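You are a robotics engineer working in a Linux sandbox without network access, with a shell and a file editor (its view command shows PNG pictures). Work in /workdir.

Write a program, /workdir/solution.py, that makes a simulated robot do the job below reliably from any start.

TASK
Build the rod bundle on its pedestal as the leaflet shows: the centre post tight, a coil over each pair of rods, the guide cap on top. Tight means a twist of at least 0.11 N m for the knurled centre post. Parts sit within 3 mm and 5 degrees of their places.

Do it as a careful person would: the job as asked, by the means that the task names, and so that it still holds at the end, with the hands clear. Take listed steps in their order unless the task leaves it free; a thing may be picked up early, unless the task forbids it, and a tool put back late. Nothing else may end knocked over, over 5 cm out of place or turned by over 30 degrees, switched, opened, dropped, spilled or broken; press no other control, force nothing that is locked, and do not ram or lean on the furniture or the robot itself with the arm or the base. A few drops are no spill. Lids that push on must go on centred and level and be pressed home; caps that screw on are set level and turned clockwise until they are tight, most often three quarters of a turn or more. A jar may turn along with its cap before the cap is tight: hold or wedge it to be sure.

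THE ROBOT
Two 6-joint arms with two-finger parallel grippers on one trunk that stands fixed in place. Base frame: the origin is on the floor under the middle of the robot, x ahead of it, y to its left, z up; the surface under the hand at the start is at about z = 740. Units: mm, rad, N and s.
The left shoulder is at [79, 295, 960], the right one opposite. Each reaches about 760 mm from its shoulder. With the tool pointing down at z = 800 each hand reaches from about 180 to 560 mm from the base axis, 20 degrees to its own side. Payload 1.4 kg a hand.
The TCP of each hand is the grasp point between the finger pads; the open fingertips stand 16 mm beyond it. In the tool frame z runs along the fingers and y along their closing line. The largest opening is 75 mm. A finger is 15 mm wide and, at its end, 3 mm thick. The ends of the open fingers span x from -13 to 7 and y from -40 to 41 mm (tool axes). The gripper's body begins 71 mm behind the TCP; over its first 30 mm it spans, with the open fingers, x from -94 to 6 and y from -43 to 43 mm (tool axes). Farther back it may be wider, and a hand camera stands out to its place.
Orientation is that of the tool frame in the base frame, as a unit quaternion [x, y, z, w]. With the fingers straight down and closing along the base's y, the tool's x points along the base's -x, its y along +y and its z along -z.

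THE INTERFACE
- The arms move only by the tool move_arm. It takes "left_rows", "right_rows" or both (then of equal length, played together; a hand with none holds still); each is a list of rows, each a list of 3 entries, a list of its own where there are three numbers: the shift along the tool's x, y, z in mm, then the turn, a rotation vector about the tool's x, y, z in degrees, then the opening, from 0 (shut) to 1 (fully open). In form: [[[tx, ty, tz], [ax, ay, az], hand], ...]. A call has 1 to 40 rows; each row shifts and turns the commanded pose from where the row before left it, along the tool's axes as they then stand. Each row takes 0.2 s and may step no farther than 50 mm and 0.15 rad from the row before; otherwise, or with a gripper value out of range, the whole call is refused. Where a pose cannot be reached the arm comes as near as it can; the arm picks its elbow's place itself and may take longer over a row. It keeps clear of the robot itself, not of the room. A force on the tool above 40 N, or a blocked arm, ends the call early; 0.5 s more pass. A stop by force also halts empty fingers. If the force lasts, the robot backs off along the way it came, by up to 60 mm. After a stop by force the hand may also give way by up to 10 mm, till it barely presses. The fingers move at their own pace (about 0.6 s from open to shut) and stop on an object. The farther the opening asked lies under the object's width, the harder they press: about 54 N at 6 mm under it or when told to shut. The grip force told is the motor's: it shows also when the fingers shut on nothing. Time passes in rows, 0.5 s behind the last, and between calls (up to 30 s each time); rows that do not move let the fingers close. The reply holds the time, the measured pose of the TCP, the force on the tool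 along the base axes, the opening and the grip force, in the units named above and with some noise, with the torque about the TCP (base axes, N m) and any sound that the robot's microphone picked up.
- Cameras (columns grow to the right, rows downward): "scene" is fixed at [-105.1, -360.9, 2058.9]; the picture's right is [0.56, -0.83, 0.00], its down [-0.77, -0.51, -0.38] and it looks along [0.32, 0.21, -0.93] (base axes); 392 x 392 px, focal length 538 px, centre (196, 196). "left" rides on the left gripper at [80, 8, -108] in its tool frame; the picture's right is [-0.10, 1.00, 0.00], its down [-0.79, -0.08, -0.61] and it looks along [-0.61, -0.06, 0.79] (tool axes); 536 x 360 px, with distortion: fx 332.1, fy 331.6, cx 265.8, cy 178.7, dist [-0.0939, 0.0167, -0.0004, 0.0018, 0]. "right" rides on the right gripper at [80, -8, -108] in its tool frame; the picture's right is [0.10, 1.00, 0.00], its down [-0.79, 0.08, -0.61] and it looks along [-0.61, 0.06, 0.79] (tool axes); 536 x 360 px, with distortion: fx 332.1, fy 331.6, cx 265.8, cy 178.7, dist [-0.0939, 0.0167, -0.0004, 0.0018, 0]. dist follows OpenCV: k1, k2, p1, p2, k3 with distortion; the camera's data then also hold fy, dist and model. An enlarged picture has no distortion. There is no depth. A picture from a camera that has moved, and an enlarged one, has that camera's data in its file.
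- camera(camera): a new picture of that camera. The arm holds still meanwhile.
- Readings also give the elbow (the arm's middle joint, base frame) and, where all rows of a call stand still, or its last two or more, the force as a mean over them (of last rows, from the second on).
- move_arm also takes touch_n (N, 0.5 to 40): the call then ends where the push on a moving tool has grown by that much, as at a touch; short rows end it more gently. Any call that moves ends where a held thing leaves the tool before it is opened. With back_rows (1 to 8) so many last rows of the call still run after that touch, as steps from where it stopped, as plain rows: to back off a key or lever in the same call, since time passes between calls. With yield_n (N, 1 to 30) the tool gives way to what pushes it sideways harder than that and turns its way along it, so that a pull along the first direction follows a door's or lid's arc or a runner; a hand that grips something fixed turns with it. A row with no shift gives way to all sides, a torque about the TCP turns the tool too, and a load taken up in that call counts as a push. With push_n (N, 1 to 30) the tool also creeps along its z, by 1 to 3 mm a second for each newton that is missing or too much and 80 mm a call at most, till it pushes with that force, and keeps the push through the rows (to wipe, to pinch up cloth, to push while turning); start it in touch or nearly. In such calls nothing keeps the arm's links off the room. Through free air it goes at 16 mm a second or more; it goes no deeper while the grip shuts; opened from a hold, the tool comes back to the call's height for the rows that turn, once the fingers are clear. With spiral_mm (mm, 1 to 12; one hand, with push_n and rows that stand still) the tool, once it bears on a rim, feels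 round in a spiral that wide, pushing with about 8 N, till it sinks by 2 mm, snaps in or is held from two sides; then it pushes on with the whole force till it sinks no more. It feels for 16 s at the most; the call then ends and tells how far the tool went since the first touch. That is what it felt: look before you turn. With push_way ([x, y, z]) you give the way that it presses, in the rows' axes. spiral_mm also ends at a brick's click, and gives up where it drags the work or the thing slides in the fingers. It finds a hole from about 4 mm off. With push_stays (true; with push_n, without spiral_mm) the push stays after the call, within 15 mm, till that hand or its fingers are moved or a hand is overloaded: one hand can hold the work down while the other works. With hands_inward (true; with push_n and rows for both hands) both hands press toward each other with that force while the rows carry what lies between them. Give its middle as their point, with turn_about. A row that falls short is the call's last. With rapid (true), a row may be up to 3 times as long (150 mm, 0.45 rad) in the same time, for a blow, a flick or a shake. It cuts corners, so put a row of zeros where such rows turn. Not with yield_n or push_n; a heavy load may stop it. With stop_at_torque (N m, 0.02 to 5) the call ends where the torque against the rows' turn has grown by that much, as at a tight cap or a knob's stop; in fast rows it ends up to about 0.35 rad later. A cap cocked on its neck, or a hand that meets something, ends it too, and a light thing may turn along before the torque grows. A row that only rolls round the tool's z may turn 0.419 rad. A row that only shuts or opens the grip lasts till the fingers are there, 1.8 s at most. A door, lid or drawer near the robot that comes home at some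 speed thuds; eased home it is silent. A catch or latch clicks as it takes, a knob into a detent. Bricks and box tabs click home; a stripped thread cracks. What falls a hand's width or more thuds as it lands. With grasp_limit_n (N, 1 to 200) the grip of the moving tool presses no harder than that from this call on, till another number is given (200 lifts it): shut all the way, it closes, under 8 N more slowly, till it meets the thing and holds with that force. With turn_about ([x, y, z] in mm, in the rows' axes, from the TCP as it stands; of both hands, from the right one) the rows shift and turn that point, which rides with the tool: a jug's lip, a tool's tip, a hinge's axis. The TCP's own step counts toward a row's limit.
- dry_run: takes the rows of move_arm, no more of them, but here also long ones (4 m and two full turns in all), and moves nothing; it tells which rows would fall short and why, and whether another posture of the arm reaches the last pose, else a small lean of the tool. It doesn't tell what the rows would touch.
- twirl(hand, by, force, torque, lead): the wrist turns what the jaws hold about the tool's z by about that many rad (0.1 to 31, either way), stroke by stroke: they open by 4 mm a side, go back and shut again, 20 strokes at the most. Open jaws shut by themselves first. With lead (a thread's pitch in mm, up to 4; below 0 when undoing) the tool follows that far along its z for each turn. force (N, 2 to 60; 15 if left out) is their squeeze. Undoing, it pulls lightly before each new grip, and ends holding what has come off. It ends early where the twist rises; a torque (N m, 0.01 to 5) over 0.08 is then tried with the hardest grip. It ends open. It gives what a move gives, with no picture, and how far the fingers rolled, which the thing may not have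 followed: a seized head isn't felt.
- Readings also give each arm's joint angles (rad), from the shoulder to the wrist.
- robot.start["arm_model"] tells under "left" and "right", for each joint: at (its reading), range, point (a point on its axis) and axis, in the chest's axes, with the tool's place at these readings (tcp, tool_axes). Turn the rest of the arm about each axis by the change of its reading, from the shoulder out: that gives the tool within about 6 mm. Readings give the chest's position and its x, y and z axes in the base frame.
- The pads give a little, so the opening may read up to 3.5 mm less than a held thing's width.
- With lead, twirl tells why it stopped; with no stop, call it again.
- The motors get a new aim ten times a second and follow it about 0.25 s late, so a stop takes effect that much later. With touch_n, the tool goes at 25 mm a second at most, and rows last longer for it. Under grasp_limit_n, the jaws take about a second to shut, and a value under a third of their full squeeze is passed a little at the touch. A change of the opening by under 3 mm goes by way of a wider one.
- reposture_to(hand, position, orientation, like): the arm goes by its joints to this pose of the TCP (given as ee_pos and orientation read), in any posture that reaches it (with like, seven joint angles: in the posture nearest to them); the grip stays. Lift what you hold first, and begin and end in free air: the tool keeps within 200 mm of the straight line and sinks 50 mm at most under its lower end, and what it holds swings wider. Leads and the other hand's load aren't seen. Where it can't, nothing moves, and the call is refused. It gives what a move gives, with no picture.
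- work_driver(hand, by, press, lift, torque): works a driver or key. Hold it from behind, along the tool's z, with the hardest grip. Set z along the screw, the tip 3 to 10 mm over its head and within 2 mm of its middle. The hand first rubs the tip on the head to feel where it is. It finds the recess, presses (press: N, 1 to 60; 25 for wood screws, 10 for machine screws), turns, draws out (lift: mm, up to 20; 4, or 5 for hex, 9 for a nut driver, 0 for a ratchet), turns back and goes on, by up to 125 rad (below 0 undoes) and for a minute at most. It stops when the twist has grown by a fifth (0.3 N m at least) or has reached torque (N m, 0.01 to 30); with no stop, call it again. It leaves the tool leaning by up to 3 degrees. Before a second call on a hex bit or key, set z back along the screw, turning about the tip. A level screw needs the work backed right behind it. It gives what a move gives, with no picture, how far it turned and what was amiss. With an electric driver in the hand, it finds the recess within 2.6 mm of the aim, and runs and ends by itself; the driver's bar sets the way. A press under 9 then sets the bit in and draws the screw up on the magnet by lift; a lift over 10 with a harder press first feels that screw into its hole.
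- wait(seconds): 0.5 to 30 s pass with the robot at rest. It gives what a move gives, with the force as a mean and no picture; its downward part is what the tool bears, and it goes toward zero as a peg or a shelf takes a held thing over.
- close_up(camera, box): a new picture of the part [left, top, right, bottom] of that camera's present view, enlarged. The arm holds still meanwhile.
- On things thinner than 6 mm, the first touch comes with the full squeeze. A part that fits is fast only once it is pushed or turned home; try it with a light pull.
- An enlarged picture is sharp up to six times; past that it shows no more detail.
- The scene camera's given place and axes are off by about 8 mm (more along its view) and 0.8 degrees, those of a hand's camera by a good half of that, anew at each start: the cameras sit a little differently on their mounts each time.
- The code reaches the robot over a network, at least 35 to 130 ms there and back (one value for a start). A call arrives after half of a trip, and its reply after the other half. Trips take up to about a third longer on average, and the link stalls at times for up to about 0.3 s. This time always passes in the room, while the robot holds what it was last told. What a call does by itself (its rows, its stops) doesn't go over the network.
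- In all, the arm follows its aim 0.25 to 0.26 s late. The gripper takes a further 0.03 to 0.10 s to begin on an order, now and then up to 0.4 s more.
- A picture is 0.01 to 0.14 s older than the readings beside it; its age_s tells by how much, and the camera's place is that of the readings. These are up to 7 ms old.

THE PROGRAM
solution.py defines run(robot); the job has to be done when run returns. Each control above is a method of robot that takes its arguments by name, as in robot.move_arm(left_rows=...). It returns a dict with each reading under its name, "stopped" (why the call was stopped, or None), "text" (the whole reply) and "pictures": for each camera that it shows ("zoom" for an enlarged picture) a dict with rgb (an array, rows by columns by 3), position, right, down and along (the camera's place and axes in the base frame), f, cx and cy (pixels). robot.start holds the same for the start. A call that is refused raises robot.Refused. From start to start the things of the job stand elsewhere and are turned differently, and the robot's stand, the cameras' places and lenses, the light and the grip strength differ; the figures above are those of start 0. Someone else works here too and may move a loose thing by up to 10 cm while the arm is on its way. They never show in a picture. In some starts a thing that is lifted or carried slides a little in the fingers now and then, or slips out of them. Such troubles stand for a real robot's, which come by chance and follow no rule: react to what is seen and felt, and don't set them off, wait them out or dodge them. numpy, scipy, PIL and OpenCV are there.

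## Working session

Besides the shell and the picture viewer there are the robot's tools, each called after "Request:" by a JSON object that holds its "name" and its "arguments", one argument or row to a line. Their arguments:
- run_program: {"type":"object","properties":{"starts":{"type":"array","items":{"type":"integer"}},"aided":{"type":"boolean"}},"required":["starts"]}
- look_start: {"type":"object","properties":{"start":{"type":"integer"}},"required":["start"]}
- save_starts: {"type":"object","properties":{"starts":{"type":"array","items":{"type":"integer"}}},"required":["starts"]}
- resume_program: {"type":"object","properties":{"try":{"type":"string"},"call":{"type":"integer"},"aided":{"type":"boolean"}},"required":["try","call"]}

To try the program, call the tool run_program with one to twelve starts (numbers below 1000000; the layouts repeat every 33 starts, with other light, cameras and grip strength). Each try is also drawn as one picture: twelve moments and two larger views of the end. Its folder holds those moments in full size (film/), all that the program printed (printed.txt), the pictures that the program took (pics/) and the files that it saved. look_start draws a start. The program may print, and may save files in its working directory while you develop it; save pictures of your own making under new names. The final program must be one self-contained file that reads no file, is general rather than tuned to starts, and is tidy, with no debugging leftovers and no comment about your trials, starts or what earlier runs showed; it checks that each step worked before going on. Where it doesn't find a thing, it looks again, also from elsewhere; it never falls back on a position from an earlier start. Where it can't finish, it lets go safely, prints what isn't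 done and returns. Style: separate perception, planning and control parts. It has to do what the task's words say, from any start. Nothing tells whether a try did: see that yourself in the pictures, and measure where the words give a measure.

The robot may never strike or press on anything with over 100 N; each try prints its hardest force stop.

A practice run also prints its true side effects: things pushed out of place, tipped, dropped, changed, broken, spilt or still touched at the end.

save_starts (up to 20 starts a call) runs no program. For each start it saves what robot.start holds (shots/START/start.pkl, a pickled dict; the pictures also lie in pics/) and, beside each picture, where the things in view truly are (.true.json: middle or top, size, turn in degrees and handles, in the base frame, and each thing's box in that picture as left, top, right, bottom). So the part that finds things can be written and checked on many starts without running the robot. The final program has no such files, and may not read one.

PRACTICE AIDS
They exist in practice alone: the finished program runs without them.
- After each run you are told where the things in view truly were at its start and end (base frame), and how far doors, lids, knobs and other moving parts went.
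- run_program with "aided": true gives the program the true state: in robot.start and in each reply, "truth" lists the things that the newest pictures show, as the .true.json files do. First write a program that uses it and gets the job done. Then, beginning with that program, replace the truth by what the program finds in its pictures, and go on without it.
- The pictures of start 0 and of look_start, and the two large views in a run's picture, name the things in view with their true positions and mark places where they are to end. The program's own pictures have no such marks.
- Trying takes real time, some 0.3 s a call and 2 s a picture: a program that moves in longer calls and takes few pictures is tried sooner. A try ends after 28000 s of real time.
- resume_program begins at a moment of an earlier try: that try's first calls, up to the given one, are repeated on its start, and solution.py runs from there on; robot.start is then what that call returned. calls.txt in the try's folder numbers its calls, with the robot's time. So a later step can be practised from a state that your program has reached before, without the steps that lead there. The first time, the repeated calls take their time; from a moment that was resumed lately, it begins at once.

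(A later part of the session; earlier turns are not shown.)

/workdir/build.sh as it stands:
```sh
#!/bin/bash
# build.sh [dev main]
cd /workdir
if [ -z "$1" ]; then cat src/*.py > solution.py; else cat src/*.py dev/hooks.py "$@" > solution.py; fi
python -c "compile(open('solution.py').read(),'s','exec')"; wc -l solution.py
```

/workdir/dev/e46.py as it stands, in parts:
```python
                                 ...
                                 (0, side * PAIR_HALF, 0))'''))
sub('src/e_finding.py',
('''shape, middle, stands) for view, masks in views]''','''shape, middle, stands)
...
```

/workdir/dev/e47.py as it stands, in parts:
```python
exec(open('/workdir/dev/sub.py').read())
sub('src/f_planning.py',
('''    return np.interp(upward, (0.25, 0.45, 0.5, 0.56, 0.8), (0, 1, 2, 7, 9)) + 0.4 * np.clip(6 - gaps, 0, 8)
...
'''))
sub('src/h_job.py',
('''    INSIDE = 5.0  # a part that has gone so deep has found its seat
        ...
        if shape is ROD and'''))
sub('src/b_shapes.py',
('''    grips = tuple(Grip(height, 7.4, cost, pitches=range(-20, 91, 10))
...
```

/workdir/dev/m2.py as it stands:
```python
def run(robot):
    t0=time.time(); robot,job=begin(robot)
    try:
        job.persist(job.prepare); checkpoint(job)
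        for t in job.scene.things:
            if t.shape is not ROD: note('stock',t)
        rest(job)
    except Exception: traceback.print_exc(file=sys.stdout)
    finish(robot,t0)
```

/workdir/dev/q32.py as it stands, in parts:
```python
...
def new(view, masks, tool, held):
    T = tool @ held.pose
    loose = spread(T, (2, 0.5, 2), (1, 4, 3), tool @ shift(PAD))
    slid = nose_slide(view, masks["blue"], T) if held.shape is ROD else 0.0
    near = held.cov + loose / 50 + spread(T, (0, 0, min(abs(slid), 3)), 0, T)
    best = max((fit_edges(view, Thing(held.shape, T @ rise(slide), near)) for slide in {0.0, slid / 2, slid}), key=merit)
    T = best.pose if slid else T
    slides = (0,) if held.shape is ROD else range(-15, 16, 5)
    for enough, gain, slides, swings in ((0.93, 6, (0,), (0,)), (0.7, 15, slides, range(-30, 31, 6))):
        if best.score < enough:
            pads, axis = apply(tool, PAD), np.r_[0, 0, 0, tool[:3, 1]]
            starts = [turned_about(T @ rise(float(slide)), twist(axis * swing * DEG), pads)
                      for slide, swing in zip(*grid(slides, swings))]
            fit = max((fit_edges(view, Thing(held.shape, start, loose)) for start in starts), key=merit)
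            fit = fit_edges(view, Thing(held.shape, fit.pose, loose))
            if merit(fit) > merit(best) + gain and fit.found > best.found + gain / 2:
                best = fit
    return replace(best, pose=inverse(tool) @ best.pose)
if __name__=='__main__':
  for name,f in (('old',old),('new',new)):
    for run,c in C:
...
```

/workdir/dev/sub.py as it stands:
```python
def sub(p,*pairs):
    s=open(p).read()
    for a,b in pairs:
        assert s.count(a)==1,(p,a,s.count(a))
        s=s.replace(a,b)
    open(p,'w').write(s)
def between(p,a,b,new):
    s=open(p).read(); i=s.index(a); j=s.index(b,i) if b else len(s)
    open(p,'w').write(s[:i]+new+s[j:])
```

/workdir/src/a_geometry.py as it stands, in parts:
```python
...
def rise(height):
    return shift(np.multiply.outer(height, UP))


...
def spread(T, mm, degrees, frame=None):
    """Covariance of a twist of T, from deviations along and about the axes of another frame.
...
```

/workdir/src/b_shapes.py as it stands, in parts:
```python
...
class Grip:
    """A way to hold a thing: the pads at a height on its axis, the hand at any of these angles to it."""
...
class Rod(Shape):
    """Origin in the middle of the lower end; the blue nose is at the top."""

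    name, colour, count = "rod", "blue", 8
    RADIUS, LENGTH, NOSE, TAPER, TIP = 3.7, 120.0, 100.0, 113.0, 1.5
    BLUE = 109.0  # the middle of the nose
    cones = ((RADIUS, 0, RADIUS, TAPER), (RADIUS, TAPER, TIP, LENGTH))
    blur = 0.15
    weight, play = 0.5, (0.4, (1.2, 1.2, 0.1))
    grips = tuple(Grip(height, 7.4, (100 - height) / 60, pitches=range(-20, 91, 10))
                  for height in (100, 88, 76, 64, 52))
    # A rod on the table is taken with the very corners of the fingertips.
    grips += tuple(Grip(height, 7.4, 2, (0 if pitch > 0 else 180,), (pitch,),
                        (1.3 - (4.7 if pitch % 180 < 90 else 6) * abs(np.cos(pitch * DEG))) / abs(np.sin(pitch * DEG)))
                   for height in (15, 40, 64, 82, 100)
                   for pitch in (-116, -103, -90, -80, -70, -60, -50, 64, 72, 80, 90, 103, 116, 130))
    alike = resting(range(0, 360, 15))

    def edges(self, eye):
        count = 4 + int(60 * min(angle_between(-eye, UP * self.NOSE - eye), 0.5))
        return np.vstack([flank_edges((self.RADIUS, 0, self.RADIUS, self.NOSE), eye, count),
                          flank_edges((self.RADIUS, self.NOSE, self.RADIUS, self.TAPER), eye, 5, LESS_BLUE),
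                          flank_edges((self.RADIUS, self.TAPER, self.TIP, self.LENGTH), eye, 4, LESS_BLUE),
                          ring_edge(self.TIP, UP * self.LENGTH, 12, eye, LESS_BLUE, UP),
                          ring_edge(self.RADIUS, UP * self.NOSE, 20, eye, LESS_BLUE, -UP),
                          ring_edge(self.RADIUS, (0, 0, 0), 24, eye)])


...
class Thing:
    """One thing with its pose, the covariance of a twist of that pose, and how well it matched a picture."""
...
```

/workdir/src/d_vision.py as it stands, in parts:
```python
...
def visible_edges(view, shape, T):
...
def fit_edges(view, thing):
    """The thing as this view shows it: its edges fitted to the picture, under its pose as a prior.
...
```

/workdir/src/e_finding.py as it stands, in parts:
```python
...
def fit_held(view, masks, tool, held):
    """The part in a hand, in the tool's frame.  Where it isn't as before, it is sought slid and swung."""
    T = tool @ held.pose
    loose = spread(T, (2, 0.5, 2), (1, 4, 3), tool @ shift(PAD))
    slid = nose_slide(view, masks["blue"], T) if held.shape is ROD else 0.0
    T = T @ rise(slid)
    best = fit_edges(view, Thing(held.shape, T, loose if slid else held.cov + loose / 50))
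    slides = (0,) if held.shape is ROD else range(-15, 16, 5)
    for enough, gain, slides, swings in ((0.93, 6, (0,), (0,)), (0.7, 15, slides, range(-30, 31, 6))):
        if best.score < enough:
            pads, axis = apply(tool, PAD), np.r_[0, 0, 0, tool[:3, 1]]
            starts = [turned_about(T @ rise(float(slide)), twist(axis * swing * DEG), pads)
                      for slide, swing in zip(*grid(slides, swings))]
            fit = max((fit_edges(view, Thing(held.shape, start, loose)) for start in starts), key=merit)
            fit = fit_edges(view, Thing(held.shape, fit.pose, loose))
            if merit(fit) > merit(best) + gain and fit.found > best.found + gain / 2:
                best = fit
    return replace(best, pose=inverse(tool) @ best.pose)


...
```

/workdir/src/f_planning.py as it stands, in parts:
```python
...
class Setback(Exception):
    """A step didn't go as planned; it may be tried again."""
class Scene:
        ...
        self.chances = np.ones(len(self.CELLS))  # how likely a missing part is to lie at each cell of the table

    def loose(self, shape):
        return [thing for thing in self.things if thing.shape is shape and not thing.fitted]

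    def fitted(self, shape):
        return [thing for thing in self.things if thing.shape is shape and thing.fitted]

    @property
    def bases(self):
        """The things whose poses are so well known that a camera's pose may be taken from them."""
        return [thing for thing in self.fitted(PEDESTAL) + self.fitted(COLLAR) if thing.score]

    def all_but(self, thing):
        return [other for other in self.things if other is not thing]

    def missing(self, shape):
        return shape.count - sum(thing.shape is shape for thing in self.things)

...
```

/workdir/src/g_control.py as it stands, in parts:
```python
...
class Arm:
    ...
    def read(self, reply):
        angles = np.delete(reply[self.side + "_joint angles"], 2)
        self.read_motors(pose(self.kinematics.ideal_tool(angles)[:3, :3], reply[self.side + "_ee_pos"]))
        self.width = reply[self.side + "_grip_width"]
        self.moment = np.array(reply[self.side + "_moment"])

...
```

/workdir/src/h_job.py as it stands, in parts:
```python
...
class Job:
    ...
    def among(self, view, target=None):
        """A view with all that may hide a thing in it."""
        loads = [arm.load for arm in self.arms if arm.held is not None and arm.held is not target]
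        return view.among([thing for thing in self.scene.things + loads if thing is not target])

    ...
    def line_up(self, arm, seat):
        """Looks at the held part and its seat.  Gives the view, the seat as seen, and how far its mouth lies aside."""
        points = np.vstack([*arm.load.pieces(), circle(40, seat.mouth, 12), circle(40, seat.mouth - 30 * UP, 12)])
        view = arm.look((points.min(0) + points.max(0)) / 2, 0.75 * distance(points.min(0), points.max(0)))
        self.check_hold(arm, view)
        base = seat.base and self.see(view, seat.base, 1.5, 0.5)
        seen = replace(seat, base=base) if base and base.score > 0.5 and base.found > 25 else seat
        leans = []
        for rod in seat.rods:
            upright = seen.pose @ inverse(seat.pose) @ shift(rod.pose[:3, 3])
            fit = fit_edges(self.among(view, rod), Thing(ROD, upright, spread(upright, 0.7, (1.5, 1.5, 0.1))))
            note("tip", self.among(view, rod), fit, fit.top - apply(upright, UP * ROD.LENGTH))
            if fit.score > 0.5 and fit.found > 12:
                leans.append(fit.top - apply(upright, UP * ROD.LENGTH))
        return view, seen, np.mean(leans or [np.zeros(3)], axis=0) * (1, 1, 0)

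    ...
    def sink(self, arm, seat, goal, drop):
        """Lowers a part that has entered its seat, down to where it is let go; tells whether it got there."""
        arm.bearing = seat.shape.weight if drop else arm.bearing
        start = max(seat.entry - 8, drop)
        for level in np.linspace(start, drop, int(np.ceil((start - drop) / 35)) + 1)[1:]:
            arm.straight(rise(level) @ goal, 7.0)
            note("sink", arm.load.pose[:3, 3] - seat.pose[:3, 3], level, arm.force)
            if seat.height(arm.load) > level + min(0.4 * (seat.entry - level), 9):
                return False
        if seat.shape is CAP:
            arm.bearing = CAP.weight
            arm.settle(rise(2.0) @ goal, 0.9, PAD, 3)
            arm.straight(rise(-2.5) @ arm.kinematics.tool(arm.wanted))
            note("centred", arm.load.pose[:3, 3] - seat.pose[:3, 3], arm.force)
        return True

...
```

```bash
cd /workdir && cat > /tmp/e1.py <<'EOF'
exec(open('/workdir/dev/sub.py').read())
sub('src/e_finding.py',
("""    T = T @ rise(slid)
    best = fit_edges(view, Thing(held.shape, T, loose if slid else held.cov + loose / 50))
""","""    near = held.cov + loose / 50 + spread(T, (0, 0, min(abs(slid), 3)), 0, T)
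    starts = T @ rise(np.unique([slid] if abs(slid) > 7 else [0, slid / 2, slid]))
    best = max((fit_edges(view, Thing(held.shape, start, near)) for start in starts), key=merit)
    T = best.pose if slid else T
"""))
sub('src/b_shapes.py',
("""    grips = tuple(Grip(height, 7.4, (100 - height) / 60, pitches=range(-20, 91, 10))
                  for height in (100, 88, 76, 64, 52))
""","""    # The lower it is held, the more the hand leans, or the rod's upper part would stand before the fingers.
    grips = tuple(Grip(height, 7.4, (100 - height) / 60, pitches=range(least, 91, 10))
                  for height, least in ((100, -10), (88, 0), (76, 10), (64, 20), (52, 30)))
"""))
sub('src/f_planning.py',
("""    @property
    def inside(self):
""","""    def stops(self, part, height):
        \"\"\"Whether a part has stayed plainly above a height.\"\"\"
        return self.height(part) > height + min(0.4 * (self.entry - height), 9)

    @property
    def inside(self):
"""))
sub('src/h_job.py',
("""\"\"\"Lowers a part that has entered its seat, down to where it is let go; tells whether it got there.\"\"\"""",
"""\"\"\"Lowers a part that has entered its seat; tells whether it got so deep that it may be let go.\"\"\""""),
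("""            if seat.height(arm.load) > level + min(0.4 * (seat.entry - level), 9):
                return False
""","""            if seat.stops(arm.load, level):
                return not seat.stops(arm.load, max(seat.drops))
"""),
("""        seen = replace(seat, base=base) if base and base.score > 0.5 and base.found > 25 else seat
""","""        if base and base.score < 0.4 and base.found > 60 * base.score > 0:
            raise Setback(f"the {base.shape.name} isn't seen where it was")
        seen = replace(seat, base=base) if base and base.score > 0.5 and base.found > 25 else seat
"""))
EOF
python /tmp/e1.py && ./build.sh dev/m2.py && cat dev/lib.py | head -20 && sed -i "s/for name,f in (('old',old),('new',new)):/for name,f in (('src',old),):/" dev/q32.py && time python dev/q32.py
```

```text
2949 solution.py
import glob,pickle,sys,time,os,json
for _f in sorted(glob.glob('/workdir/src/*.py')): exec(compile(open(_f).read(),_f,'exec'))
np.set_printoptions(precision=2,suppress=True,linewidth=220)
def draw(v,th,sc=1.5,gam=.7,im=None):
    if im is None:
        im=cv2.resize((255*(np.clip(v.image,0,255)/255.)**gam).astype('uint8'),None,fx=sc,fy=sc,interpolation=cv2.INTER_CUBIC)
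        cs,_=cv2.findContours(cv2.resize(v.hidden,None,fx=sc,fy=sc,interpolation=cv2.INTER_NEAREST),cv2.RETR_LIST,cv2.CHAIN_APPROX_NONE); cv2.drawContours(im,cs,-1,(90,90,255),1)
    if th is None: return im
    E=visible_edges(v,th.shape,th.pose)
    if len(E)==0: return im
    q,n,w=match_edges(v,th.pose,E,3); p=v.project(apply(th.pose,E[:,:3])); e=((q-p)*n).sum(1)
    for p,e,w in zip(p,e,w): cv2.circle(im,tuple(int(x) for x in (p+.5)*sc),1,(0,255,0) if abs(e)<1.2 and w>.3 else (255,0,0),-1)
    return im
def label(im,t,at=(4,14)): cv2.putText(im,t,at,cv2.FONT_HERSHEY_SIMPLEX,.45,(255,255,0),1); return im
def sheet(ims,cols,out='v/a.png'):
    h=max(i.shape[0] for i in ims);w=max(i.shape[1] for i in ims); W=np.zeros((h*((len(ims)+cols-1)//cols),w*cols,3),'uint8')
    for j,i in enumerate(ims): W[j//cols*h:j//cols*h+i.shape[0],j%cols*w:j%cols*w+i.shape[1]]=i
    cv2.imwrite(out,W[:,:,::-1])
def learn(make,p,data,rounds=4,fixed=(),sig=1.):
    """make(p,D)->shape; data: dicts v,th(prior). shared dimensions"""
src -0.5/0:1 -1.5/1:2 -1.4/0:1 -1.6/0:1 -0.1/5:6 -2.4/5:6 -1.6/5:6 -2.4/5:6 -2.0/5:6 -1.6/5:6 -1.5/5:6 -1.6/5:6 -2.0/5:6 -2.8/5:7 -1.8/6:7 -1.5/6:7
src -8 142 z [ 0.21  8.05  8.18 10.05] xy [ 0.16  1.86  7.15 10.78]
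src -4 142 z [0.47 4.03 4.15 4.53] xy [ 0.21  3.08  5.22 11.03]
src 4 142 z [0.31 4.   4.13 6.52] xy [ 0.18  2.66  5.52 10.08]
src 8 142 z [0.21 7.98 8.05 9.49] xy [ 0.16  5.    6.53 10.13]
src 15 142 z [ 0.21 14.94 15.06 15.39] xy [ 0.17  3.68 10.59 11.92]
real	0m55.852s
user	0m53.941s
sys	0m1.753s
```

```bash
cd /workdir && (timeout 560 python dev/q21.py ROD 25 9 16 21 30 8 12 0 > /tmp/q21a.txt 2>&1 & timeout 560 python dev/q21.py ROD 1 2 3 4 5 6 7 10 11 13 > /tmp/q21b.txt 2>&1; wait); cat /tmp/q21a.txt /tmp/q21b.txt
```

```text
25 [530. -60.]: rp40h64d8=10/6(0.46) rp40h64d8=10/6(0.46) lp50h52d8=11/8(0.41) lp50h52d8=10/7(0.41) lp40h64d8=9/6(0.45) lp30h76=8/5(0.46) lp40h64d8=9/6(0.45) lp30h88d8=13/11(0.51) 65s
9 [480. -10.]: rp40h64d8=9/6(0.45) rp50h52d8=10/7(0.41) lp40h64d8=10/6(0.46) lp30h64d8=8/5(0.41) lp20h88d8=5/3(0.44) lp20h88d8=5/3(0.44) lp20h88d8=6/4(0.44) lp20h88d8=7/6(0.44) 72s
16 [480.  40.]: lp20h88=7/5(0.44) lp20h88d8=5/3(0.44) lp20h100d8=8/6(0.48) lp20h88d8=6/4(0.44) lp20h88d8=5/3(0.44) lp20h88d8=5/3(0.44) lp20h88d8=6/4(0.44) lp20h100d8=6/5(0.48) 74s
21 [480. -60.]: rp30h76d8=8/4(0.47) rp40h64d8=9/6(0.46) lp40h64d8=10/7(0.45) lp40h64d8=9/6(0.45) lp30h76d8=7/4(0.46) lp30h76d8=6/4(0.46) lp30h64d8=8/5(0.40) lp30h88d8=12/10(0.51) 74s
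30 [ 480. -160.]: rp20h88d8=5/3(0.44) rp20h88d8=8/4(0.44) rp30h76d8=9/6(0.46) lp50h52d8=11/8(0.42) rp30h76d8=8/5(0.46) rp30h76d8=8/5(0.46) lp50h52d8=10/7(0.42) lp60h52=14/10(0.44) 79s
8 [380.  40.]: lp10h100=4/2(0.40) lp10h100=4/2(0.40) lp0h88=5/3(0.30) lp10h100d8=5/3(0.40) lp10h100d8=4/2(0.40) lp10h100d8=4/2(0.40) lp10h100d8=4/3(0.40) lp10h100d8=4/3(0.40) 99s
12 [430. -10.]: lp20h88d8=5/3(0.44) lp20h88d8=5/3(0.44) lp20h88d8=7/5(0.44) lp20h88d8=6/4(0.44) lp20h88d8=5/3(0.44) lp20h88d8=5/3(0.44) lp20h88d8=6/4(0.44) lp20h100d8=6/4(0.47) 89s
1 [430.  40.]: lp20h88d8=5/3(0.44) lp20h88d8=5/3(0.44) lp20h88d8=6/4(0.44) lp20h88d8=6/4(0.44) lp10h100d8=4/3(0.39) lp10h100d8=4/3(0.39) lp10h100d8=5/3(0.39) lp10h100d8=5/3(0.39) 90s
2 [380. -60.]: rp20h88d8=5/3(0.44) lp20h88d8=5/3(0.45) lp20h88d8=7/5(0.45) lp20h88d8=6/5(0.45) lp20h88d8=5/3(0.45) lp20h88d8=5/3(0.45) lp20h88d8=6/4(0.45) lp10h100d8=6/5(0.40) 99s
3 [380.  40.]: lp10h100=4/2(0.40) lp10h100=4/2(0.40) lp10h100d8=5/4(0.40) lp10h100d8=5/3(0.40) lp10h100d8=4/2(0.40) lp10h100d8=4/2(0.40) lp10h100d8=4/3(0.40) lp10h100d8=4/3(0.40) 96s
4 [380. -60.]: rp20h88d8=5/3(0.44) lp20h88d8=5/3(0.44) lp20h88d8=7/5(0.44) lp20h88d8=6/5(0.44) lp20h88d8=5/3(0.44) lp20h88d8=5/3(0.44) lp20h88d8=6/4(0.44) lp20h100d8=6/5(0.48) 107s
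5 [ 480. -110.]: rp30h76d8=7/4(0.46) rp30h76d8=8/5(0.46) lp50h52d8=11/8(0.43) rp40h64d8=9/6(0.46) lp30h64d8=8/5(0.42) lp30h64d8=8/5(0.42) lp40h64d8=9/6(0.47) rp60h52=14/11(0.45) 78s
6 [ 480. -110.]: rp30h76d8=8/5(0.47) rp30h76d8=8/5(0.47) lp50h52d8=11/8(0.42) rp40h64d8=9/6(0.47) lp30h64d8=8/5(0.41) lp30h76d8=8/5(0.46) lp40h64d8=9/6(0.46) lp60h52=14/10(0.45) 76s
```

```bash
cd /workdir && cat > /tmp/e2.py <<'EOF'
exec(open('/workdir/dev/sub.py').read())
sub('src/h_job.py',
("""        if base and base.score < 0.4 and base.found > 60 * base.score > 0:
""","""        if base and base.score < 0.4 and len(visible_edges(self.among(view, seat.base), base.shape, base.pose)) > 60:
"""))
EOF
python /tmp/e2.py && ./build.sh dev/m2.py && awk 'length>120' src/*.py | grep -v "note("
```

```text
2949 solution.py
```

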